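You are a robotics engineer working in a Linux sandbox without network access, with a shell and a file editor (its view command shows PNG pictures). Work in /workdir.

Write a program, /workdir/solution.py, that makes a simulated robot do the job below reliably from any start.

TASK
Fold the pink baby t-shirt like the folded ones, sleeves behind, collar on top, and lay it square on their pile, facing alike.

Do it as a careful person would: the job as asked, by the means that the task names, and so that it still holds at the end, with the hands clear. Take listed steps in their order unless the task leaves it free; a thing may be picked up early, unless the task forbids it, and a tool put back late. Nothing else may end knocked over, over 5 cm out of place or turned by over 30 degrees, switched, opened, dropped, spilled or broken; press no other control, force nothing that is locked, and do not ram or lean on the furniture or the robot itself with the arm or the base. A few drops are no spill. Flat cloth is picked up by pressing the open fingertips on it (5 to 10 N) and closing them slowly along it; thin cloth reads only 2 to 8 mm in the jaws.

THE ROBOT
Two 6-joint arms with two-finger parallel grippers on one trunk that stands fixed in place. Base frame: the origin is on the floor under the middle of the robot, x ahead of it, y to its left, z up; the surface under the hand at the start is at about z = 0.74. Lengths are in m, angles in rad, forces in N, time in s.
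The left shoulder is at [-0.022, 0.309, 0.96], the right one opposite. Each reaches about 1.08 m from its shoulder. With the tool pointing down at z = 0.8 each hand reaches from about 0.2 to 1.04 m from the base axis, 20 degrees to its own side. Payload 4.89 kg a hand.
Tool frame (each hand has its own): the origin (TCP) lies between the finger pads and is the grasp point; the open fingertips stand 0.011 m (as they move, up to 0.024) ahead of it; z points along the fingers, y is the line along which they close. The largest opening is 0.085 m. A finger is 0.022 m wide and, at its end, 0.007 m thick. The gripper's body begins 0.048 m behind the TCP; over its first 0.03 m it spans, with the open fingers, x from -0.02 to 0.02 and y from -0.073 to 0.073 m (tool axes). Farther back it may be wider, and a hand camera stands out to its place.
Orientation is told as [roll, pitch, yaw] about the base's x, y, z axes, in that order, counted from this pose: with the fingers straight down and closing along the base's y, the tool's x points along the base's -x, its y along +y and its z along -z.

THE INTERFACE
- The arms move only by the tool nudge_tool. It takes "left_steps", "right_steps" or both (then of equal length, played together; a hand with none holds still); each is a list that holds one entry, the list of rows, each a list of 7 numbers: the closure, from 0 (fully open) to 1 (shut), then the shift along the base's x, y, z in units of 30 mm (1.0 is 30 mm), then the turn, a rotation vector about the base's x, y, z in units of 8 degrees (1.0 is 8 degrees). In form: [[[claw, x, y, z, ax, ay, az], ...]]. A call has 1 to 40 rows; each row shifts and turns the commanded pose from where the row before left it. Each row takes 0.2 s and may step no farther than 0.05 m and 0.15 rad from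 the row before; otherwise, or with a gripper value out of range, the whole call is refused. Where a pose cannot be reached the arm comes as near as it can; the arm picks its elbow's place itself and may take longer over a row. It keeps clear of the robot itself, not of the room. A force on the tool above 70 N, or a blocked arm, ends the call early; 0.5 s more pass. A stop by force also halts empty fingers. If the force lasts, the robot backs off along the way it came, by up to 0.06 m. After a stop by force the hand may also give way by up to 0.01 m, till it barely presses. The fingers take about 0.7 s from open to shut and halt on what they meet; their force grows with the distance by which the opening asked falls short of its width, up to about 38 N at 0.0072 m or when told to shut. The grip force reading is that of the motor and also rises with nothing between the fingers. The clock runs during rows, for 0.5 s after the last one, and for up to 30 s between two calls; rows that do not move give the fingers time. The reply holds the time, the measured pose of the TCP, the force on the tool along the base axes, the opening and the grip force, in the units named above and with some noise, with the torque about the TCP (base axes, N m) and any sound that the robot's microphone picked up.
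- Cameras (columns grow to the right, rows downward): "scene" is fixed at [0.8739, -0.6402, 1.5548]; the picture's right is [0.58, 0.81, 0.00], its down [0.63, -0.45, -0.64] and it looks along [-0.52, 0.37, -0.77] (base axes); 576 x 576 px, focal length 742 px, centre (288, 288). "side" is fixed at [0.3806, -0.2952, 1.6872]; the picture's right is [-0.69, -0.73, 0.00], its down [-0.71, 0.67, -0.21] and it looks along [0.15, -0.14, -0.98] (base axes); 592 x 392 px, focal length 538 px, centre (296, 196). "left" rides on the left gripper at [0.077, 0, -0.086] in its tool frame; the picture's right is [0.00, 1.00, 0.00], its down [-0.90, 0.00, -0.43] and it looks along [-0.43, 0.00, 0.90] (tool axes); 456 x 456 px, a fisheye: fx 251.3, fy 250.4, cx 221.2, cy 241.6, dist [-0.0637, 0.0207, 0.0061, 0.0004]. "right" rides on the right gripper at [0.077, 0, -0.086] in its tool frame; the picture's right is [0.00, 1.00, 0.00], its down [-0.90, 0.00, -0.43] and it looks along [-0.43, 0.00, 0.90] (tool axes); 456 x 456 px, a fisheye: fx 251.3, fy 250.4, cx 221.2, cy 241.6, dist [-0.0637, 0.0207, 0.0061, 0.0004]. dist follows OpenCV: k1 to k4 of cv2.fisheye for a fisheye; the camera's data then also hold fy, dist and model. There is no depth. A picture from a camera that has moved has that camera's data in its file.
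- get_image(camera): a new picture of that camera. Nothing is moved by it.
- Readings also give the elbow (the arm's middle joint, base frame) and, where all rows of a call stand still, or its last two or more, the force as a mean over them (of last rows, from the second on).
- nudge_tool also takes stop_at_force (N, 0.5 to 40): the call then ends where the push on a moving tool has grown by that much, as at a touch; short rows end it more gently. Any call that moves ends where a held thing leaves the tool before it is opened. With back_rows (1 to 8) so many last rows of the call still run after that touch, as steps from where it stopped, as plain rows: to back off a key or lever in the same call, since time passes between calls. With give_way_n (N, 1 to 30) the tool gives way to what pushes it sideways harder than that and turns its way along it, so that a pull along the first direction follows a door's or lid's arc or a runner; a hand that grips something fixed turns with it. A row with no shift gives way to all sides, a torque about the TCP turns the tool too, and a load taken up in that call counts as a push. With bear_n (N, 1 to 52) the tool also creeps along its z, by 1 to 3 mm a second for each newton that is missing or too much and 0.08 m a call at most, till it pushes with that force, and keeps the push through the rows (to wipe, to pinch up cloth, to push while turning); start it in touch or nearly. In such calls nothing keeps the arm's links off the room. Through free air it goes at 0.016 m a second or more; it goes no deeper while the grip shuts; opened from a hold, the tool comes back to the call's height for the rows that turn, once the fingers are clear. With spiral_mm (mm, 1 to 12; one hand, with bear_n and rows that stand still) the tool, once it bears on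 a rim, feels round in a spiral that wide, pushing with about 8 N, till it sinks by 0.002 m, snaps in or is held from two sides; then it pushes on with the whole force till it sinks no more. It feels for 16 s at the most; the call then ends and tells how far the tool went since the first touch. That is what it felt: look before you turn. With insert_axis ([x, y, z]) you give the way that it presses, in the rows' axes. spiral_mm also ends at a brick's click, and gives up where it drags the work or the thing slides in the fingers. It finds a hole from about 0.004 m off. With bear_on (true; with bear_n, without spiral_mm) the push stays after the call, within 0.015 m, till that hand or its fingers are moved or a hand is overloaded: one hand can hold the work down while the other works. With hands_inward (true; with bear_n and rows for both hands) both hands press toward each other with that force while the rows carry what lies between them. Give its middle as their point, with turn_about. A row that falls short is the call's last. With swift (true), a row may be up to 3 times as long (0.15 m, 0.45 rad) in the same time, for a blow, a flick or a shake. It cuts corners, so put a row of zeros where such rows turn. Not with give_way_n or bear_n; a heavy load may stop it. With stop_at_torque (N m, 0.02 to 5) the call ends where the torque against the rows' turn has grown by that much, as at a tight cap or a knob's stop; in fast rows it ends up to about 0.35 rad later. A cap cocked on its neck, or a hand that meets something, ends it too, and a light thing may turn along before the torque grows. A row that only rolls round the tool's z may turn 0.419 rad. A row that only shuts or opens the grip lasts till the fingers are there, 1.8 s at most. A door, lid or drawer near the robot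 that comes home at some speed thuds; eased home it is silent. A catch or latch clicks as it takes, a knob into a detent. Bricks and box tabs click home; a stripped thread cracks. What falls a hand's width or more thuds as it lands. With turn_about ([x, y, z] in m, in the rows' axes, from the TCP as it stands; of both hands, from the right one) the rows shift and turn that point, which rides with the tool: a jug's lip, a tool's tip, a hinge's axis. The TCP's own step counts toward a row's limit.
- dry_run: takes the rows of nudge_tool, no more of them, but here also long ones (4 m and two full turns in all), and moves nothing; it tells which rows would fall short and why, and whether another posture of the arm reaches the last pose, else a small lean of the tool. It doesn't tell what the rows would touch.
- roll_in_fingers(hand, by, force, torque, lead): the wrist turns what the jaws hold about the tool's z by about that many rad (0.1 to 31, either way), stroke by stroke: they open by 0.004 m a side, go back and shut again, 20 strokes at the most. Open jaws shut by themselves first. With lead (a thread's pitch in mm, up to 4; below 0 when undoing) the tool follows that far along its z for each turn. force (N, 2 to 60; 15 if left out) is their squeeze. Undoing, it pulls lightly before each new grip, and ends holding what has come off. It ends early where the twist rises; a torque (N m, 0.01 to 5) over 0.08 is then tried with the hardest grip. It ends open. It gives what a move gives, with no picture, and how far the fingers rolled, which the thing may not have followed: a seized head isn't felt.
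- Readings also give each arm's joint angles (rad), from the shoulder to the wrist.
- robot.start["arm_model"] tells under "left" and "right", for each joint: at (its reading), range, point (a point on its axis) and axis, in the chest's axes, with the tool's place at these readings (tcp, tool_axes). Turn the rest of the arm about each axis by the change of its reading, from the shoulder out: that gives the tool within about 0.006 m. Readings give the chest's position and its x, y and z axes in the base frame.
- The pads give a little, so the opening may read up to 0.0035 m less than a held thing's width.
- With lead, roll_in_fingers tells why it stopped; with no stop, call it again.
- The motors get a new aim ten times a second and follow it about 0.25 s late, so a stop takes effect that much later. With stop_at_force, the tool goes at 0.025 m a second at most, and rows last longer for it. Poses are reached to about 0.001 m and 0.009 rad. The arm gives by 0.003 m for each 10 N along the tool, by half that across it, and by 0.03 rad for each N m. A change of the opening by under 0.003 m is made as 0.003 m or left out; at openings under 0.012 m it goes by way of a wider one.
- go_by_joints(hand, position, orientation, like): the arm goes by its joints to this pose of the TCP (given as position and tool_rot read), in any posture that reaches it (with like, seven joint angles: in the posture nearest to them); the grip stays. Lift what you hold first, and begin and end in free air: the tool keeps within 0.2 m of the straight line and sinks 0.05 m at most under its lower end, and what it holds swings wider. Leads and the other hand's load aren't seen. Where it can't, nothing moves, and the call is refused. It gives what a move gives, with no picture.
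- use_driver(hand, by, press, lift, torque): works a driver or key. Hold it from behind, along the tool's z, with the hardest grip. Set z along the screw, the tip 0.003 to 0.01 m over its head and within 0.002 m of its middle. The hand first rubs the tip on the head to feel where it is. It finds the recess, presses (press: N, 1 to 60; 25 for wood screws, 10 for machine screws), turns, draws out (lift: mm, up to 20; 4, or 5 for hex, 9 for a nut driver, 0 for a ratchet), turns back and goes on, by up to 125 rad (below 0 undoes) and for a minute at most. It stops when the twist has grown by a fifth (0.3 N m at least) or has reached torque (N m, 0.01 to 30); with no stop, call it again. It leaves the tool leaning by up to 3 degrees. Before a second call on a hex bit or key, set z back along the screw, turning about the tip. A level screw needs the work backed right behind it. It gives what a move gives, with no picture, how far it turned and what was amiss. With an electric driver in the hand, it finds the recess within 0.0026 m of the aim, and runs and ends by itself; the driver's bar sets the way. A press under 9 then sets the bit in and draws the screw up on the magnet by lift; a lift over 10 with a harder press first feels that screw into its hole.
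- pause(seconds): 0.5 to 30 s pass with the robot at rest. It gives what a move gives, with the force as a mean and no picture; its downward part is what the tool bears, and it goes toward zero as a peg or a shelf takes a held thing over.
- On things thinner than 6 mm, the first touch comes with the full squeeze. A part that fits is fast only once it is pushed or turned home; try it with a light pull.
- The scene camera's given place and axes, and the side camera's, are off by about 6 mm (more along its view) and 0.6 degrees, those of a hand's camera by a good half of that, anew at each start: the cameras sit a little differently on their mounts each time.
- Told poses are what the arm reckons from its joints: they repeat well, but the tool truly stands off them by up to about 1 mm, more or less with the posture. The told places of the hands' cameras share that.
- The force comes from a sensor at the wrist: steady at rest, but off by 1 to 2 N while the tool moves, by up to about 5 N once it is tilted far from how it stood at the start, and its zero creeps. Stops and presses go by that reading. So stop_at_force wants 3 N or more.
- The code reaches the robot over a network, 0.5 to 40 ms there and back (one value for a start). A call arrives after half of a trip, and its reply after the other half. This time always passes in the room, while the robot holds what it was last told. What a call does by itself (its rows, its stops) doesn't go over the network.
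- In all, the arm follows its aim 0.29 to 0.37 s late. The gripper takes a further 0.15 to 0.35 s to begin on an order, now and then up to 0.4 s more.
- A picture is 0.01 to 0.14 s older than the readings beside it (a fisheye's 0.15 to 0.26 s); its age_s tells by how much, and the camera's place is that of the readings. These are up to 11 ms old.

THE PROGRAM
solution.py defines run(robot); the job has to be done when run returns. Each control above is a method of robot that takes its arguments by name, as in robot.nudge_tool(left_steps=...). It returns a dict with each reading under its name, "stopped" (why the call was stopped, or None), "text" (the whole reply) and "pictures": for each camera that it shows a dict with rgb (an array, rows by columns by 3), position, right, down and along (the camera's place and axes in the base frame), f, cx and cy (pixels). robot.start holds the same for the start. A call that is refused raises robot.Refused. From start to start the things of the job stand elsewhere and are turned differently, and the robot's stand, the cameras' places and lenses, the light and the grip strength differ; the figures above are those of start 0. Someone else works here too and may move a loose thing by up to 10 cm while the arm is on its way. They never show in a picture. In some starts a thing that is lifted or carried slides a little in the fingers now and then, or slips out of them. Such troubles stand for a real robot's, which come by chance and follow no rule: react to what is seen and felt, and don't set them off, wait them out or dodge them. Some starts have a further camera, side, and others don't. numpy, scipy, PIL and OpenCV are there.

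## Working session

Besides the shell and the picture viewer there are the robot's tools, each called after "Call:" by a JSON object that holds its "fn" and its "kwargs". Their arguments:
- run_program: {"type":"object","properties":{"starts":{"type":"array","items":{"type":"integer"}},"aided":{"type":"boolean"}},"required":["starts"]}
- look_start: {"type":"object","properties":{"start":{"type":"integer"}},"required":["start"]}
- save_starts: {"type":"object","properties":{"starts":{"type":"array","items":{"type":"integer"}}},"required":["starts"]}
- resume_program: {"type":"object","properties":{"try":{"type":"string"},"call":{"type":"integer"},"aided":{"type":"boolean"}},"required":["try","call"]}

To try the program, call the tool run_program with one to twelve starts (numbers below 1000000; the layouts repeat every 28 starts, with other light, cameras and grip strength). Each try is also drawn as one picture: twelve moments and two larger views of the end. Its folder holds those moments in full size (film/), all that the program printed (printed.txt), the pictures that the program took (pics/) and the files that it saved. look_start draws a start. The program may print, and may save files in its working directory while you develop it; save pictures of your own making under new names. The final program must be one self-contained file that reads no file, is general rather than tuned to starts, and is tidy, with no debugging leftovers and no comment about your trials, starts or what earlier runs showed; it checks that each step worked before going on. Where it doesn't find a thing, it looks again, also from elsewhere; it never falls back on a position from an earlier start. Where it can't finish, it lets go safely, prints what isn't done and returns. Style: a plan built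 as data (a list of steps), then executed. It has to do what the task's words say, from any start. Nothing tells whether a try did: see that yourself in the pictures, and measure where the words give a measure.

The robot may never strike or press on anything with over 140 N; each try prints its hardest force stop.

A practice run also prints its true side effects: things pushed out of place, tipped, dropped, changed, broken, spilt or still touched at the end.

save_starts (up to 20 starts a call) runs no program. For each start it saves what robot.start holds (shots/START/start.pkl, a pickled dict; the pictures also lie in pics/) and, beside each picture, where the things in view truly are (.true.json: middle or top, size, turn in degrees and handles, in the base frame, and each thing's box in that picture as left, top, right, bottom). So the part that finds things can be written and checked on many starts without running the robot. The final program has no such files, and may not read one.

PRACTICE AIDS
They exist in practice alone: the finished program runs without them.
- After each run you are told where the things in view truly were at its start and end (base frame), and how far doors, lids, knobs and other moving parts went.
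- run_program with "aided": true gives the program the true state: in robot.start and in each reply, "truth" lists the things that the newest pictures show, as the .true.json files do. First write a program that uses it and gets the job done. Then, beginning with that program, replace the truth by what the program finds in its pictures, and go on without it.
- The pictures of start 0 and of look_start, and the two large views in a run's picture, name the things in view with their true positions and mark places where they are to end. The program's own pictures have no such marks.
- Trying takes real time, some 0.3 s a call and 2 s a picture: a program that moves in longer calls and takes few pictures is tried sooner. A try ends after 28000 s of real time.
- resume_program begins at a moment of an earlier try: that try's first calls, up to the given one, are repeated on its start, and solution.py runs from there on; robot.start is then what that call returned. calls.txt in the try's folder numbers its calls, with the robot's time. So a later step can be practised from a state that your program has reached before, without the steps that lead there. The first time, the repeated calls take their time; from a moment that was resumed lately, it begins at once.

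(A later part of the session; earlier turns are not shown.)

View /workdir/tmp/b.png

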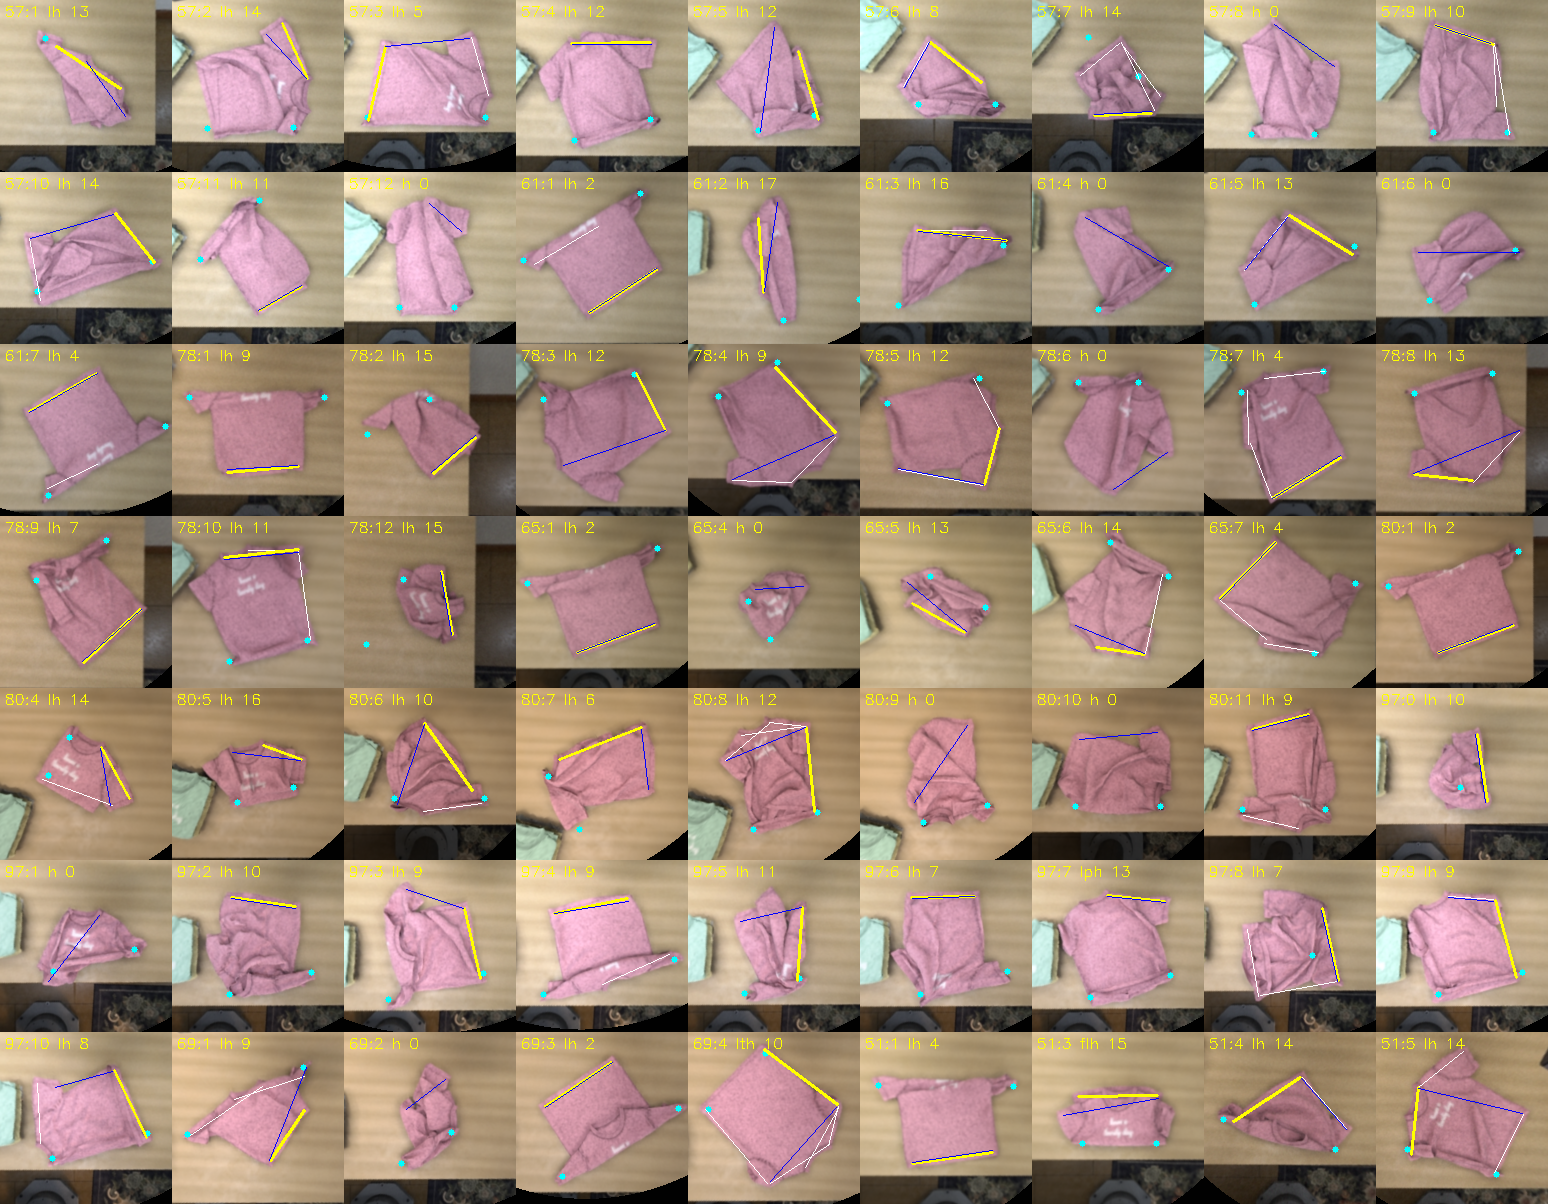

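View /workdir/tmp/a.png

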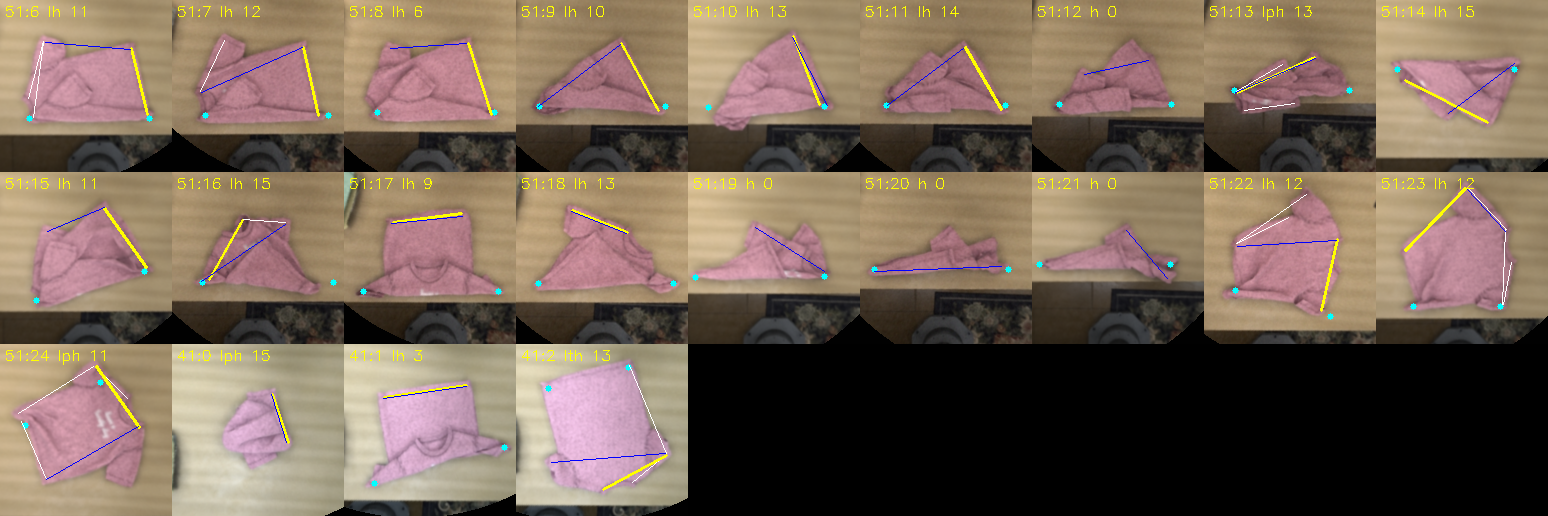

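```bash
cd /workdir; ls; wc -l src/*.py; cat mk.sh
```

```text
base.py
base_old.py
common.py
ends.py
lib0.py
mk.sh
pics
rows.py
runs
sc.py
sg.py
shots
solution.py
src
src_old
src_v2
src_v3
src_v4
src_v5
start0
stats.py
tmp
view.py
   48 src/a_head.py
  121 src/b_arm.py
  119 src/c_move.py
  118 src/d_see.py
   29 src/debug.py
  175 src/e_shape.py
  178 src/f_plan.py
  201 src/g_route.py
  288 src/h_job.py
 1277 total
#!/bin/bash
cd /workdir && cat src/[a-z]_*.py src/debug.py > base.py
```

```bash
cd /workdir; cat src/a_head.py src/b_*.py src/c_*.py
```

```text
"""Fold the pink baby t-shirt and lay it on the pile of folded ones.

Every fold is made by gravity: both hands pinch the cloth on the line of the
fold, lift it till it hangs, and lay it down so that the flap ends underneath.
After each step a hand camera looks at the shirt from above, and the plan goes
on from the last step whose result it shows. A pile that one of the arms cannot
reach is slid nearer for the last step and slid back afterwards.
"""
from collections import namedtuple
from itertools import permutations, product

import cv2
import numpy as np
from scipy import ndimage
from scipy.optimize import least_squares
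from scipy.spatial.transform import Rotation

HANDS = ("left", "right")
SIDE = {"left": 1.0, "right": -1.0}
TABLE_Z = 0.74


class Trouble(Exception):
    """A step did not go as it should."""


class Slip(Trouble):
    """A hand has no hold of the cloth."""


def unit(angle):
    return np.stack([np.cos(angle), np.sin(angle)], -1)


def left_of(v):
    return np.stack([-v[..., 1], v[..., 0]], -1)


def heading(v):
    return np.arctan2(v[..., 1], v[..., 0])


def wrap(angle):
    return (angle + np.pi) % (2 * np.pi) - np.pi


def norm(v):
    return np.linalg.norm(v, axis=-1)


# ---------------------------------------------------------------- arm model
# A pose is [x, y, z, yaw, lean x, lean y]: the place of the shut fingertips,
# the turn about the vertical, and the angle by which the fingers point aside.

TIP = 0.024                       # shut fingertips ahead of the TCP
TIP_TO_WRIST = 0.266
UPPER_ARM, FOREARM, WRIST_LINK = 0.425, 0.392, 0.100
SHOULDER_OFFSET, WRIST_OFFSET = 0.138, 0.134
STRETCH = UPPER_ARM + FOREARM - 0.008
MOST_ROLL = 2.9
BASE = {h: np.array([0.06, 0.42 * SIDE[h], 0.96]) for h in HANDS}
PARK = {h: np.array([0.42, 0.42 * SIDE[h], 1.05, 0.0, 0.0, 0.0]) for h in HANDS}
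UP = np.array([0.0, 0.0, 1.0])
FINGERS_DOWN = np.diag([-1.0, 1.0, -1.0])

# Balls that cover a hand: x, y, z from the fingertips in tool axes, radius.
HAND_BALLS = np.array([
    [0, 0, -0.030, 0.020], [0, 0.045, -0.090, 0.025], [0, -0.045, -0.090, 0.025],
    [0.077, 0, -0.110, 0.028], [-0.045, 0, -0.160, 0.028], [0, 0, -0.120, 0.042],
    [0, 0, -0.170, 0.042], [0, 0, -0.220, 0.042], [0, 0, -0.266, 0.045], [0, 0, -0.300, 0.042]])


def pose_of(xy, z, yaw, lean=(0.0, 0.0)):
    return np.array([xy[0], xy[1], z, yaw, lean[0], lean[1]])


def turn_of(pose):
    """The turn of each pose away from 'fingers straight down'."""
    flat = np.reshape(pose, (-1, 6))
    lean = np.stack([flat[:, 5], -flat[:, 4], 0 * flat[:, 4]], -1)
    return Rotation.from_rotvec(lean) * Rotation.from_rotvec(flat[:, 3:4] * UP)


def axes_of(pose):
    return (turn_of(pose).as_matrix() @ FINGERS_DOWN).reshape(pose.shape[:-1] + (3, 3))


Posture = namedtuple("Posture", "axes wrist link inward ahead forearm_end spare roll")


def posture(hand, pose):
    """Where the wrist's joints stand, how much reach is to spare, and the last joint's angle."""
    axes = axes_of(pose)
    wrist = pose[..., :3] - TIP_TO_WRIST * axes[..., 2]
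    out = (wrist - BASE[hand])[..., :2]
    swing = heading(out) + SIDE[hand] * np.arcsin(np.minimum(WRIST_OFFSET / norm(out), 1.0))
    ahead = np.stack([np.cos(swing), np.sin(swing), 0 * swing], -1)
    aside = np.cross(UP, ahead)
    link = np.cross(axes[..., 2], aside)
    link /= norm(link)[..., None]
    inward = -SIDE[hand] * aside
    forearm_end = wrist - WRIST_LINK * link - WRIST_OFFSET * inward
    span = norm(forearm_end - BASE[hand])
    roll = np.arctan2(-(link * axes[..., 1]).sum(-1), -(link * axes[..., 0]).sum(-1))
    roll = pose[..., 3] - swing + wrap(roll - pose[..., 3] + swing)
    return Posture(axes, wrist, link, inward, ahead, forearm_end,
                   np.minimum(STRETCH - span, span - 0.22), roll)


def unwound(hand, poses):
    """The poses, turned by whole turns so that the last joint stays near the middle of its range."""
    roll = posture(hand, poses).roll.mean()
    return poses + [0, 0, 0, wrap(roll) - roll, 0, 0]


def nearer_hand(place):
    return min(HANDS, key=lambda hand: norm(place - BASE[hand][:2]))


def radial(hand, places):
    """The direction from the arm's base to these places."""
    return unit(heading(places[..., :2] - BASE[hand][:2]))


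def within_reach(hand, poses, toward, most):
    """Each pose, leant just so far toward that side that the arm reaches it, and by how much."""
    amounts = np.linspace(0, 1, 15)[:, None] * most * np.ones(len(poses))
    tried = np.repeat(poses[None], len(amounts), 0)
    tried[..., 4:] += amounts[..., None] * toward
    pick = (posture(hand, tried).spare > 0.012).argmax(0), np.arange(len(poses))
    return tried[pick], amounts[pick]


def leant_out(hand, pose):
    """The pose, leant away from the arm's base if the arm does not reach it otherwise."""
    return within_reach(hand, pose[None], radial(hand, pose), 1.0)[0][0]


def arm_balls(hand, pose):
    """Centres and radii of balls that cover the arm, those of the hand first."""
    p = posture(hand, pose)
    out = p.forearm_end - BASE[hand]
    span = np.clip(norm(out), 0.1, UPPER_ARM + FOREARM)
    rise = np.arctan2(out[..., 2], (out * p.ahead).sum(-1)) + np.arccos(
        np.clip((UPPER_ARM ** 2 + span ** 2 - FOREARM ** 2) / (2 * UPPER_ARM * span), -1, 1))
    elbow = BASE[hand] + UPPER_ARM * (np.cos(rise)[..., None] * p.ahead + np.sin(rise)[..., None] * UP)
    knuckle = p.wrist - WRIST_LINK * p.link
    shift = SHOULDER_OFFSET * p.inward
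    bars = [(p.wrist, knuckle - 0.04 * p.link, 4, 0.045),
            (knuckle, p.forearm_end - 0.04 * p.inward, 4, 0.045),
            (p.forearm_end, elbow, 8, 0.047),
            (elbow + 1.2 * shift, BASE[hand] + shift, 6, 0.062)]
    centres = [pose[..., :3] + p.axes @ ball[:3] for ball in HAND_BALLS]
    radii = list(HAND_BALLS[:, 3])
    for a, b, count, radius in bars:
        centres += [a + (b - a) * k for k in np.linspace(0, 1, count)]
        radii += [radius] * count
    return np.stack(centres, -2), np.array(radii)


def ball_gap(first, second):
    """The least distance between two sets of balls."""
    (a, ra), (b, rb) = first, second
    squares = (a ** 2).sum(-1)[..., :, None] + (b ** 2).sum(-1)[..., None, :] - 2 * a @ np.swapaxes(b, -1, -2)
    return (np.sqrt(np.maximum(squares, 0)) - ra[:, None] - rb).min((-1, -2))


def arm_gap(left, right):
    return ball_gap(arm_balls("left", left), arm_balls("right", right))


# ------------------------------------------------------------------- motion

ROW_SHIFT, ROW_TURN = 0.030, np.radians(8)     # the units of a row
MOST_TURN = 0.14                               # rad a row
FAST, CARRY, GENTLE, CREEP = 0.048, 0.040, 0.022, 0.005      # m a row
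OPEN, READY, RELEASE, NARROW, SHUT = 0.0, 0.58, 0.65, 0.7, 1.0
CLOTH_GIVE = 0.0055                            # how far folded cloth gives under a light touch

# A waypoint: the poses of both hands, the step of the rows that lead there, and rows of rest.
Way = namedtuple("Way", "left right step rest", defaults=(FAST, 0))


def width_of(pair):
    return norm(pair[0, :2] - pair[1, :2])


def rows_between(start, ways):
    """The poses of both hands, row by row: an array of rows by hands by 6."""
    poses = [np.array(start)]
    for way in ways:
        a, b = poses[-1], np.array([way.left, way.right])
        turn = np.abs(b[:, 3] - a[:, 3]) + norm(b[:, 4:] - a[:, 4:])
        shift = norm(b[:, :3] - a[:, :3]) + TIP * norm(b[:, 4:] - a[:, 4:])
        count = int(np.ceil(max(shift.max() / way.step, turn.max() / MOST_TURN, 1)))
        poses += [a + (b - a) * k / count for k in range(1, count + 1)] + [b] * way.rest
    return np.array(poses)


class Hands:
    """The two arms, driven by waypoints."""

    def __init__(self, robot):
        self.robot = robot
        self.reading = robot.start
        self.claw = {h: OPEN if self.opening(h) > 0.012 else SHUT for h in HANDS}
        self.told = {}

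    def opening(self, hand):
        return self.reading[hand + "_opening"]

    def pose(self, hand):
        turn = Rotation.from_euler("xyz", self.reading[hand + "_tool_rot"])
        fingers = turn.apply(-UP)
        lean = fingers[:2] / np.sinc(np.arccos(np.clip(-fingers[2], -1, 1)) / np.pi)
        yaw = (Rotation.from_rotvec([-lean[1], lean[0], 0]) * turn).as_rotvec()[2]
        tip = self.reading[hand + "_position"] + TIP * fingers
        return unwound(hand, pose_of(tip, tip[2], yaw, lean))

    def poses(self):
        return np.array([self.pose(h) for h in HANDS])

    def call(self, rows, **options):
        steps = {h + "_steps": [np.round(r, 5).tolist()] for h, r in rows.items()}
        try:
            self.reading = self.robot.nudge_tool(**steps, **options)
        except self.robot.Refused as refusal:
            raise Trouble(f"a move was refused: {refusal}")
        self.told.update({hand: r[-1][0] for hand, r in rows.items()})
        self.claw.update({hand: self.told[hand] for hand in rows})
        DEBUG and debug_call(self, rows)

    def follow(self, ways, **options):
        """Move both hands through the waypoints, and see that they have arrived."""
        poses = rows_between(self.poses(), ways)
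        for first in range(0, len(poses) - 1, 40):
            part = poses[first:first + 41]
            rows = {}
            for i, hand in enumerate(HANDS):
                if np.ptp(poses[:, i], axis=0).max() < 1e-3 and self.claw[hand] == self.told.get(hand):
                    continue
                turn = turn_of(part[:, i])
                tcp = part[:, i, :3] + TIP * turn.apply(UP)
                rows[hand] = np.column_stack([
                    np.full(len(part) - 1, self.claw[hand]), np.diff(tcp, axis=0) / ROW_SHIFT,
                    (turn[1:] * turn[:-1].inv()).as_rotvec() / ROW_TURN])
            if not rows:
                return
            self.call(rows, **options)
            if "left the tool" in str(self.reading["stopped"]) and self.claw["left"] == self.claw["right"] == SHUT:
                raise Slip("the cloth slipped out of a hand")
            if self.reading["stopped"] and "stop_at_force" in options:
                return
            if norm(self.poses()[:, :3] - part[-1, :, :3]).max() > 0.02:
                raise Trouble(f"the hands did not arrive ({self.reading['stopped']})")

    def grip(self, claw):
        self.call({hand: [[claw] + [0.0] * 6] for hand in HANDS})

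    def pinch(self, hands=HANDS):
        """Press the fingertips on the cloth and close them slowly along it."""
        claws = [READY] * 3 + [0.7, 0.8, 0.9] + [SHUT] * 4
        self.call({hand: [[claw, 0, 0, -0.002, 0, 0, 0] for claw in claws] for hand in hands}, bear_n=7)

    def stretch(self, pair):
        """Draw the hands apart toward these poses till the cloth is taut, and give the width to keep."""
        self.follow([Way(*pair, CREEP)], stop_at_force=3)
        return width_of(self.poses()) - 0.008 if self.reading["stopped"] else width_of(pair)

    def press(self, hand, force, rows):
        self.call({hand: [[self.claw[hand]] + [0.0] * 6] * rows}, bear_n=force)

    def touch(self, hand):
        """Lower the fingers till they bear lightly on the cloth under them, and give its height."""
        self.press(hand, 5, 40)
        if self.reading[hand + "_contact_force"][2] < 2:
            raise Trouble("the fingers touch nothing")
        return self.pose(hand)[2] + CLOTH_GIVE

    def holding(self):
        return [hand for hand in HANDS if self.claw[hand] == SHUT and self.opening(hand) > 0.0007]

    def check_hold(self):
        if len(self.holding()) < 2:
            raise Slip("a hand holds no cloth")

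    def picture(self, camera):
        return self.robot.get_image(camera=camera)["pictures"][camera]
```

```bash
cd /workdir; cat src/d_*.py src/e_*.py
```

```text
# ----------------------------------------------------------------- pictures


def project(picture, points):
    """The pixels at which a camera sees these points; negative where it doesn't."""
    rel = points - np.array(picture["position"])
    x, y, z = (rel @ np.array(picture[k]) for k in ("right", "down", "along"))
    r = np.hypot(x, y) + 1e-9
    angle = np.arctan2(r, z)
    if picture.get("model") == "fisheye":
        spread = angle * np.polyval(list(picture["dist"][::-1]) + [1.0], angle ** 2)
    else:
        spread = np.tan(np.minimum(angle, 1.0))
    pixels = np.stack([picture["cx"] + picture["f"] * spread * x / r,
                       picture["cy"] + picture.get("fy", picture["f"]) * spread * y / r], -1)
    return np.where(angle[..., None] < 0.95, pixels, -10.0).astype(np.float32)


class Grid:
    """A square of cells on the table; rows run along x, columns along y."""

    def __init__(self, centre, half, cell):
        self.cell = cell
        self.size = int(2 * half / cell)
        self.origin = np.array(centre[:2]) - half

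    def places(self, cells):
        return self.origin + self.cell * np.asarray(cells)

    def all_places(self):
        return self.places(np.moveaxis(np.indices((self.size, self.size)), 0, -1))

    def sample(self, image, places, outside=0.0):
        cells = np.moveaxis((places[None] - self.origin) / self.cell, -1, 0)
        return ndimage.map_coordinates(np.asarray(image, np.float32), cells, order=1, cval=outside)[0]


class TopView:
    """A picture redrawn as a map of the plane at height z."""

    def __init__(self, picture, grid, z):
        self.grid = grid
        places = grid.all_places()
        pixels = project(picture, np.dstack([places, np.full(places.shape[:2], z)]))
        rgb = cv2.GaussianBlur(picture["rgb"].astype(np.float32), (0, 0), 0.7)
        self.rgb = cv2.remap(rgb, pixels, None, cv2.INTER_LINEAR) + 1.0
        self.bright = self.rgb.mean(-1)
        self.red = np.log(self.rgb[..., 0] / self.rgb[..., 1])
        self.blue = np.log(self.rgb[..., 2] / self.rgb[..., 1])


def blobs(mask, cell, least):
    """The connected parts of a mask with at least that area, the largest first."""
    labels, count = ndimage.label(mask)
    areas = np.bincount(labels.ravel(), minlength=count + 1)[1:] * cell ** 2
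    return [labels == k + 1 for k in np.argsort(-areas) if areas[k] >= least]


def plainly_pink(view):
    return (view.bright > 70) & (view.red > 0.17) & (view.red < 0.6) & (view.blue > -0.02) & (view.blue < view.red)


def plainly_green(view):
    return (view.bright > 80) & (view.red < -0.05) & (view.blue < 0.03) & (view.blue > view.red - 0.03)


def plainly_wood(view):
    return (view.bright > 70) & (view.red > 0.0) & (view.red < 0.3) & (view.blue < -0.08) & (view.blue > -0.45)


def rough_place(pictures, test):
    """Where most pictures show a patch of the colour that passes the test."""
    grid = Grid((0.75, 0.0), 0.75, 0.005)
    votes = sum(ndimage.binary_opening(test(TopView(p, grid, TABLE_Z + 0.04)), iterations=2).astype(float)
                for p in pictures)
    votes = ndimage.uniform_filter(votes, 25)
    if votes.max() < 0.2:
        return None
    return grid.places(np.argwhere(blobs(votes > 0.7 * votes.max(), grid.cell, 0)[0]).mean(0))


def typical(image, mask):
    return np.median(image[mask]) if mask.any() else np.nan


def pink_cells(view):
    """The cells whose colour is nearer to the shirt's than to the table's."""
    tint = view.red + view.blue
    pink, wood = plainly_pink(view), plainly_wood(view)
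    return ((tint > 0.5 * typical(tint, pink) + 0.5 * typical(tint, wood)) & (view.red < 0.7)
            & (view.red > 0.5 * typical(view.red, pink)) & (view.bright > 0.4 * typical(view.bright, pink)))


def green_cells(view):
    """The cells whose colour is nearer to that of the pile's top than to the table's."""
    tint = view.blue - view.red
    green, wood = plainly_green(view), plainly_wood(view)
    return ((tint > 0.6 * typical(tint, green) + 0.4 * typical(tint, wood)) & (view.red < 0.08)
            & (view.bright > 0.5 * typical(view.bright, green)))


def table_cells(view):
    wood = plainly_wood(view)
    return ((np.hypot(view.red - typical(view.red, wood), view.blue - typical(view.blue, wood)) < 0.13)
            & (view.bright > 0.55 * typical(view.bright, wood)))


def top_height(pictures, place):
    """The height at which two pictures agree best about the pattern round a place."""
    grid = Grid(place, 0.05, 0.0015)
    heights = np.arange(TABLE_Z, TABLE_Z + 0.15, 0.002)
    scores = []
    for z in heights:
        views = [TopView(picture, grid, z).bright for picture in pictures]
        scores.append(np.corrcoef([(v - ndimage.gaussian_filter(v, 6)).ravel() for v in views])[0, 1])
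    return heights[np.nanargmax(scores)]


# ------------------------------------------------------------------- shapes
# A frame lies on a garment: s runs from its lower edge toward the collar, n to the left of that.


class Frame(namedtuple("Frame", "origin angle")):
    def at(self, s, n=0.0):
        ahead = unit(np.asarray(self.angle))
        return self.origin + np.asarray(s)[..., None] * ahead + np.asarray(n)[..., None] * left_of(ahead)

    def local(self, places):
        """s and n of these places."""
        ahead = unit(self.angle)
        return (places - self.origin) @ np.column_stack([ahead, left_of(ahead)])


def outline(*halves):
    """Points just outside and inside the edges of a shape, as rows of s, n and distance.

    Each half is a list of lines; the first lies left of the middle, the last right of it.
    """
    rows = []
    for side, half in ((1.0, halves[0]), (-1.0, halves[-1])):
        for line in half:
            line = np.array(line) * [1.0, side]
            for a, b in zip(line[:-1], line[1:]):
                count = int(np.ceil(norm(b - a) / 0.008))
                edge = a + (b - a) * (np.arange(count)[:, None] + 0.5) / count
                outward = side * left_of(b - a) / norm(b - a)
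                rows += [np.column_stack([edge + d * outward, np.full(count, d)]) for d in (-0.003, 0.003)]
    return np.vstack(rows)


CELL = 0.0015
HALF_WIDTH = 0.1315
FLAT_PRINT, HALVED_PRINT = 0.230, 0.063      # s of the print
CUFF = np.vstack([outline([[(0, 0), (0, 0.040), (0.012, 0.040)]])]
                 + [(s, n, 0.008) for s in (0.0, 0.003) for n in (-0.048, 0.048)])
HEM = outline([[(0, 0), (0, HALF_WIDTH), (0.08, HALF_WIDTH)]])
FLAT = outline([[(0, 0), (0, HALF_WIDTH), (0.16, HALF_WIDTH)],
                [(0.308, 0.115), (0.327, 0.075), (0.343, 0.050), (0.332, 0.030), (0.328, 0.0)]])
HALVED = outline([[(0, 0), (0, 0.125)], [(0.160, 0.090), (0.168, 0.050), (0.165, 0.0)]])
PACKET = outline([[(0, 0), (0.003, 0.052), (0.016, 0.069), (0.100, 0.080), (0.147, 0.077), (0.162, 0.062),
                   (0.170, 0.042), (0.163, 0.015), (0.163, 0)]])

Fit = namedtuple("Fit", "frame misfit")


class Silhouette:
    """The outline of a thing on a grid."""

    def __init__(self, mask, grid):
        self.grid = grid
        self.mask = mask
        gap = ndimage.distance_transform_edt(~self.mask) - ndimage.distance_transform_edt(self.mask)
        self.field = ndimage.gaussian_filter(gap - 0.5 * np.sign(gap), 1.0) * grid.cell
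        self.cover = ndimage.gaussian_filter(mask.astype(np.float32), 0.02 / grid.cell)
        self.area = self.mask.sum() * grid.cell ** 2
        self.centre = grid.places(np.argwhere(self.mask).mean(0))
        contours = cv2.findContours(self.mask.astype(np.uint8), cv2.RETR_EXTERNAL, cv2.CHAIN_APPROX_NONE)[0]
        self.rim = grid.places(max(contours, key=len)[::2, 0, ::-1])

    def distance(self, places):
        """How far these places lie outside; negative inside."""
        return self.grid.sample(self.field, places, outside=0.1)

    def reach(self, place, direction):
        """How far it is from a place inside to the edge."""
        steps = np.arange(0.0, 0.4, 0.001)
        return steps[np.argmax(self.distance(place + steps[:, None] * direction) > 0)]

    def inward(self, places):
        """The directions from these places on the edge into the cloth."""
        return unit(heading(np.stack([self.grid.sample(slope, places) for slope in np.gradient(self.cover)], -1)))

    def corners(self):
        """The places on the edge with the least cloth round them."""
        shares = self.grid.sample(self.cover, self.rim)
        found = []
        while shares.min() < 0.41:
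            found.append(self.rim[np.argmin(shares)])
            shares[norm(self.rim - found[-1]) < 0.06] = np.inf
        return found

    def fits(self, shape, count=4):
        """The best ways to lay a shape on this outline, each at another place."""
        def errors(x):
            return self.distance(Frame(x[..., None, :2], x[..., 2:]).at(shape[:, 0], shape[:, 1])) - shape[:, 2]

        base = np.abs(shape[shape[:, 0] < 0.004, 1]).max()
        span = int(0.3 * base / self.grid.cell)
        chords = np.roll(self.rim, -span, 0) - np.roll(self.rim, span, 0)
        guesses = np.column_stack([self.rim, heading(left_of(chords))])
        costs = np.minimum(np.abs(errors(guesses)), 0.03).mean(-1)
        found = []
        while len(found) < count and np.isfinite(costs).any():
            guess = guesses[np.argmin(costs)]
            costs[norm(self.rim - guess[:2]) < base] = np.inf
            x = least_squares(errors, guess, loss="soft_l1", f_scale=0.003, x_scale=[1, 1, 5], diff_step=1e-4,
                              max_nfev=20).x
            found.append(Fit(Frame(x[:2], wrap(x[2])), np.percentile(np.abs(errors(x)), 95)))
        return sorted(found, key=lambda fit: fit.misfit)


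def largest_patch(cells, grid, least):
    """The outline of the largest patch of these cells, if it has at least that area."""
    patches = blobs(ndimage.binary_opening(cells, iterations=2), grid.cell, least)
    return Silhouette(ndimage.binary_fill_holes(patches[0]), grid) if patches else None


PILE_LENGTH, PILE_WIDTH = 0.175, 0.16
MOST_GREEN = 0.006      # the area of the pile's top that may show beside the laid shirt


class Pile(namedtuple("Pile", "frame top")):
    @property
    def centre(self):
        return self.frame.at(PILE_LENGTH / 2)

    def distance(self, places):
        """How far these places lie beside the pile."""
        inside = self.frame.local(places) - [PILE_LENGTH / 2, 0.0]
        return norm(np.maximum(np.abs(inside) - [PILE_LENGTH / 2, PILE_WIDTH / 2], 0))

    def shifted(self, shift):
        return Pile(Frame(self.frame.origin + shift, self.frame.angle), self.top)


def free_room(pictures, pile):
    """The part of the table that is bare or has just the shirt or the pile on it."""
    grid = Grid((0.75, 0.0), 0.8, 0.005)
    free = pile.distance(grid.all_places()) < 0.035
    for picture in pictures:
        view = TopView(picture, grid, TABLE_Z)
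        shirt = ndimage.binary_dilation(ndimage.binary_opening(plainly_pink(view), iterations=2), iterations=4)
        free = free | ndimage.binary_opening(table_cells(view) | shirt, iterations=6)
    return Silhouette(ndimage.binary_closing(free, iterations=2), grid)


# shirt: its outline; floor: the height of what it lies on; print_place: the middle of its print,
# if that shows; green: the area of the pile's top that shows; pile; held: where the hands last let go
Sight = namedtuple("Sight", "shirt floor print_place green pile held")


def read_shirt(picture, place, floor, pile, held):
    """What a picture shows of the shirt near that place, or None."""
    view = TopView(picture, Grid(place, 0.36, CELL), floor + (0.006 if floor == TABLE_Z else 0.014))
    cells = pink_cells(view)
    shirt = largest_patch(ndimage.binary_closing(cells, iterations=3), view.grid, 0.012)
    if shirt is None:
        return None
    white = ndimage.binary_erosion(shirt.mask, iterations=5) & ~cells & (view.bright > typical(view.bright, cells))
    print_place = view.grid.places(np.argwhere(white).mean(0)) if white.sum() * CELL ** 2 > 1e-4 else None
    green = ndimage.binary_opening(plainly_green(view), iterations=2) & (pile.distance(view.grid.all_places()) < 0.1)
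    DEBUG and debug_sight(view, shirt, white)
    return Sight(shirt, floor, print_place, green.sum() * CELL ** 2, pile, held)


def faults_of(sight):
    """What is amiss with the shirt as a neatly folded one on the pile."""
    if sight.floor == TABLE_Z:
        return ["does not lie on the pile"]
    frame = sight.pile.frame
    rim = frame.local(sight.shirt.rim)
    size = np.ptp(rim, axis=0)
    overhang = np.array([[0.0, -PILE_WIDTH / 2] - rim.min(0), rim.max(0) - [PILE_LENGTH, PILE_WIDTH / 2]])
    DEBUG and log('PACKET', size.round(3), overhang.round(3).tolist(), 'fill %.3f green %.4f' % (sight.shirt.area / size.prod(), sight.green), sight.print_place is not None and frame.local(sight.print_place).round(3))
    checks = {
        "has not the size of the others": np.abs(size - [PILE_LENGTH, PILE_WIDTH]).max() > 0.025,
        "is not flush with the pile": overhang.max() > 0.022 or overhang.min() < -0.025 or sight.green > MOST_GREEN,
        "is not square": sight.shirt.area < 0.85 * size.prod(),
        "does not show its front in the middle":
            sight.print_place is None or norm(sight.print_place - frame.at(HALVED_PRINT)) > 0.03}
    return [fault for fault, found in checks.items() if found]
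```

```bash
cd /workdir; cat src/f_*.py
```

```text
# --------------------------------------------------------------------- plan
# In each step both hands pinch the shirt, lift it and lay it down again, dragging it across
# the line between them. Seen from the first grip to the second, they drag to the left.
#   find:   reads the possible holds off the shirt as it lies; none where the step does not apply
#   grips:  s and n of the two pinches on the shirt
#   lift:   waypoints: how far along the drag from the pinch, and how high
#   lay:    waypoints: how far along the drag from the end (for both pinches or for each), and how high
#   ends:   s and n of the pinches once laid, where they differ from the grips
#   needs:  s and n of the corners of the room that it takes on the table; none if it goes on the pile
#   then:   the number of the step of the plan that it prepares
#   pats:   s and n of the places that are patted flat afterwards
#   taut:   whether the hands move apart only as far as the cloth lets them
#   sides:  1, and -1 if the step may be mirrored
#   splays: how far the hands may lean apart, in the order tried

Step = namedtuple("Step", "name find grips lift lay ends needs then pats taut sides splays",
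                  defaults=(None, None, None, (), False, (1.0,), (0.0, 0.2)))

# places: of both pinches; outward: the heading of each pleat, away from the other hand;
# ends: s and n of both pinches once laid; frame: that of the shirt, where it is known;
# side: -1 for the mirrored step; sense: -1 to turn the shirt over; floor: the height of the pinches
Hold = namedtuple("Hold", "places outward ends frame side sense floor cost", defaults=(None, 1.0, 1.0, TABLE_Z, 0.0))


def plain_hold(step, frame, side=1.0, floor=TABLE_Z):
    """The hold of a step on a shirt that lies just so."""
    grips, ends = (np.array(points)[::int(side)] * [1.0, side] for points in (step.grips, step.ends or step.grips))
    places = frame.at(*grips.T)
    return Hold(places, heading(places - places[::-1]), ends, frame, side, floor=floor)


def set_in(shirt, place, direction, depth):
    """The place, shifted so that it lies that deep inside the edge in this direction."""
    inside = place - 0.02 * direction
    return place + np.clip(shirt.reach(inside, direction) - 0.02 - depth, -0.015, 0.015) * direction


def face_up_fit(sight, shape, tolerance, chest):
    """The frame of the shirt if it has this shape and shows its print on the chest."""
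    if sight.print_place is None or sight.floor > TABLE_Z:
        return None
    for fit in sight.shirt.fits(shape):
        if fit.misfit < tolerance and (np.abs(fit.frame.local(sight.print_place) - [chest, 0]) < [0.02, 0.03]).all():
            return fit.frame
    return None


def find_cuffs(step, sight):
    """A pinch at the upper end of each cuff, which is where the sleeve's edge runs on farther."""
    cuffs = [fit.frame for fit in sight.shirt.fits(CUFF, 6) if fit.misfit < 0.0035][:2]
    if len(cuffs) < 2:
        return []
    places = []
    for cuff in cuffs:
        along = np.linspace(0.015, 0.045, 7)
        side = min((1, -1), key=lambda k: np.abs(sight.shirt.distance(cuff.at(along, k * 0.040))).mean())
        places.append(cuff.at(0.014, side * 0.024))
    order = np.argsort([-place[1] for place in places])
    outward = np.array([cuff.angle + np.pi for cuff in cuffs])
    return [Hold(np.array(places)[order], outward[order] + twist, np.array(step.grips), cost=2 * norm(twist))
            for twist in ((0.0, 0.0), (-0.5, 0.0), (0.5, 0.0), (0.0, -0.5), (0.0, 0.5))]


def hem_hold(step, shirt, frame, width):
    """Pinches just inside both ends of a hem that lies so."""
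    hold = plain_hold(step, frame)
    places = frame.at(hold.ends[:, 0], hold.ends[:, 1] * width / (2 * HALF_WIDTH))
    places = [set_in(shirt, set_in(shirt, place, -unit(frame.angle), 0.013), unit(outward), 0.017)
              for place, outward in zip(places, hold.outward)]
    return hold._replace(places=np.array(places))


def find_hem(step, sight):
    """A free straight edge that is about as long as the hem and has cloth behind it all along."""
    shirt, holds = sight.shirt, []
    for tips in map(np.array, permutations(shirt.corners(), 2)):
        frame, width = Frame(tips.mean(0), heading(left_of(tips[0] - tips[1]))), width_of(tips)
        crooked = np.abs(shirt.distance(np.linspace(*tips, 20))).mean()
        behind = frame.at(*np.meshgrid(np.linspace(0.02, 0.1, 5), np.linspace(-0.45, 0.45, 12) * width))
        bare = (shirt.distance(behind.reshape(-1, 2)) > 0).mean()
        held = sum(norm(tips - place).min() < 0.05 for place in sight.held)
        doubt = 100 * crooked + 3 * bare + 12 * abs(width - 0.25) + 0.2 * held ** 3
        if doubt < 1.7 and sight.pile.distance(tips).min() > 0.03:
            holds.append(hem_hold(step, shirt, frame, width)._replace(cost=10 * doubt))
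    return holds


def find_face_down(step, sight):
    fit = sight.shirt.fits(FLAT)[0]
    if fit.misfit > 0.012 or sight.print_place is not None:
        return []
    hold = hem_hold(step, sight.shirt, fit.frame, 2 * HALF_WIDTH)
    return [hold._replace(ends=hold.ends[::-1], sense=-1.0)]


def find_middle(step, sight):
    """Pinches on the line of the cross fold, measured from the print."""
    frame = face_up_fit(sight, FLAT, 0.016, FLAT_PRINT)
    if frame is None:
        return []
    return [plain_hold(step, frame._replace(origin=frame.at(frame.local(sight.print_place)[0] - FLAT_PRINT)))]


def find_side(step, sight):
    """Pinches on the line of either side fold, measured from the print."""
    frame = face_up_fit(sight, HALVED, 0.016, HALVED_PRINT)
    if frame is None:
        return []
    frame = frame._replace(origin=frame.at(0.0, frame.local(sight.print_place)[1] - 0.002))
    return [plain_hold(step, frame, side) for side in step.sides]


def find_on_pile(step, sight):
    holds = [plain_hold(step, sight.pile.frame, side, sight.floor) for side in step.sides]
    return [hold for hold in holds if sight.floor > TABLE_Z and sight.shirt.distance(hold.places).max() < 0]


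def find_far_corners(step, sight):
    """The two corners that lie farthest out on the side away from where the shirt was last held."""
    shirt, holds = sight.shirt, []
    away = Frame(shirt.centre, heading(shirt.centre - sight.held.mean(0)))
    for tips in map(np.array, permutations(shirt.corners(), 2)):
        s, n = away.local(tips).T
        if width_of(tips) > 0.13 and sight.pile.distance(tips).min() > 0.04:
            holds.append(Hold(tips + 0.018 * shirt.inward(tips), heading(tips - tips[::-1]), np.array(step.grips),
                              cost=-40 * (s.sum() + 1.3 * np.ptp(n))))
    return sorted(holds, key=lambda hold: hold.cost)[:8]


def both_sides(corners):
    return corners + [(s, -n) for s, n in corners[::-1]]


LONG_LAY = [(-0.34, 0.37), (-0.34, 0.31), (-0.075, 0.046), (0.0, 0.011)]
CLOSE_SPLAYS = (0.2, 0.33, 0.0, 0.5)

PLAN = [
    Step("spread it by the cuffs", find_cuffs, then=1, taut=True,
         grips=[(0.20, 0.188), (0.20, -0.188)],
         lift=[(0.0, 0.085), (0.0, 0.36)],
         lay=[(-0.27, 0.35), (-0.27, 0.236), (-0.07, 0.036), (0.0, 0.011)],
         needs=both_sides([(-0.03, 0.13), (0.2, 0.2), (0.23, 0.05)])),
    Step("lay it flat by the hem", find_hem, then=2,
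         grips=[(0.013, -0.1135), (0.013, 0.1135)],
         lift=[(-0.03, 0.056), (-0.21, 0.37)],
         lay=LONG_LAY,
         needs=both_sides([(0, 0.13), (0.1, 0.13), (0.19, 0.165), (0.243, 0.205), (0.34, 0.05)])),
    Step("fold the lower half behind", find_middle, then=3,
         grips=[(0.168, -0.105), (0.168, 0.105)],
         lift=[(0.0, 0.06), (0.0, 0.25)],
         lay=[(-0.17, 0.23), (-0.163, 0.165), (-0.033, 0.035), (0.0, 0.008)],
         ends=[(0.015, -0.105), (0.015, 0.105)],
         needs=both_sides([(0, 0.15), (0.075, 0.205), (0.175, 0.05)])),
    Step("fold the sleeves behind, onto the pile", find_side, sides=(1.0, -1.0), splays=CLOSE_SPLAYS,
         grips=[(0.022, 0.075), (0.143, 0.075)],
         lift=[(-0.015, 0.05), (-0.135, 0.33)],
         lay=[(0.015, 0.30), (0.0, 0.265), ((-0.12, -0.10), 0.195), ((-0.19, -0.16), 0.145),
              ((-0.125, -0.11), 0.118), (-0.03, 0.035), (0.0, 0.016)],
         ends=[(0.026, 0.060), (0.147, 0.060)],
         pats=[(0.032, -0.056)]),
]

# For a shirt to which no step of the plan applies.
REMEDIES = [
    PLAN[1]._replace(name="turn it over by the hem", find=find_face_down),
    Step("take it off the pile", find_on_pile, then=3, sides=(1.0, -1.0), splays=CLOSE_SPLAYS,
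         grips=[(0.026, 0.055), (0.147, 0.055)],
         lift=[(-0.015, 0.05), (-0.06, 0.33)],
         lay=[(-0.29, 0.37), (-0.29, 0.27), (-0.06, 0.04), (0.0, 0.014)],
         needs=[(0.0, 0.09), (0.18, 0.09), (0.18, -0.2), (0.0, -0.2)]),
    Step("shake it out by the far corners", find_far_corners, then=1, taut=True,
         grips=[(0.013, -0.188), (0.013, 0.188)],
         lift=[(0.0, 0.085), (0.0, 0.40)],
         lay=LONG_LAY,
         needs=both_sides([(0, 0.19), (0.25, 0.17), (0.33, 0.05)])),
]
```

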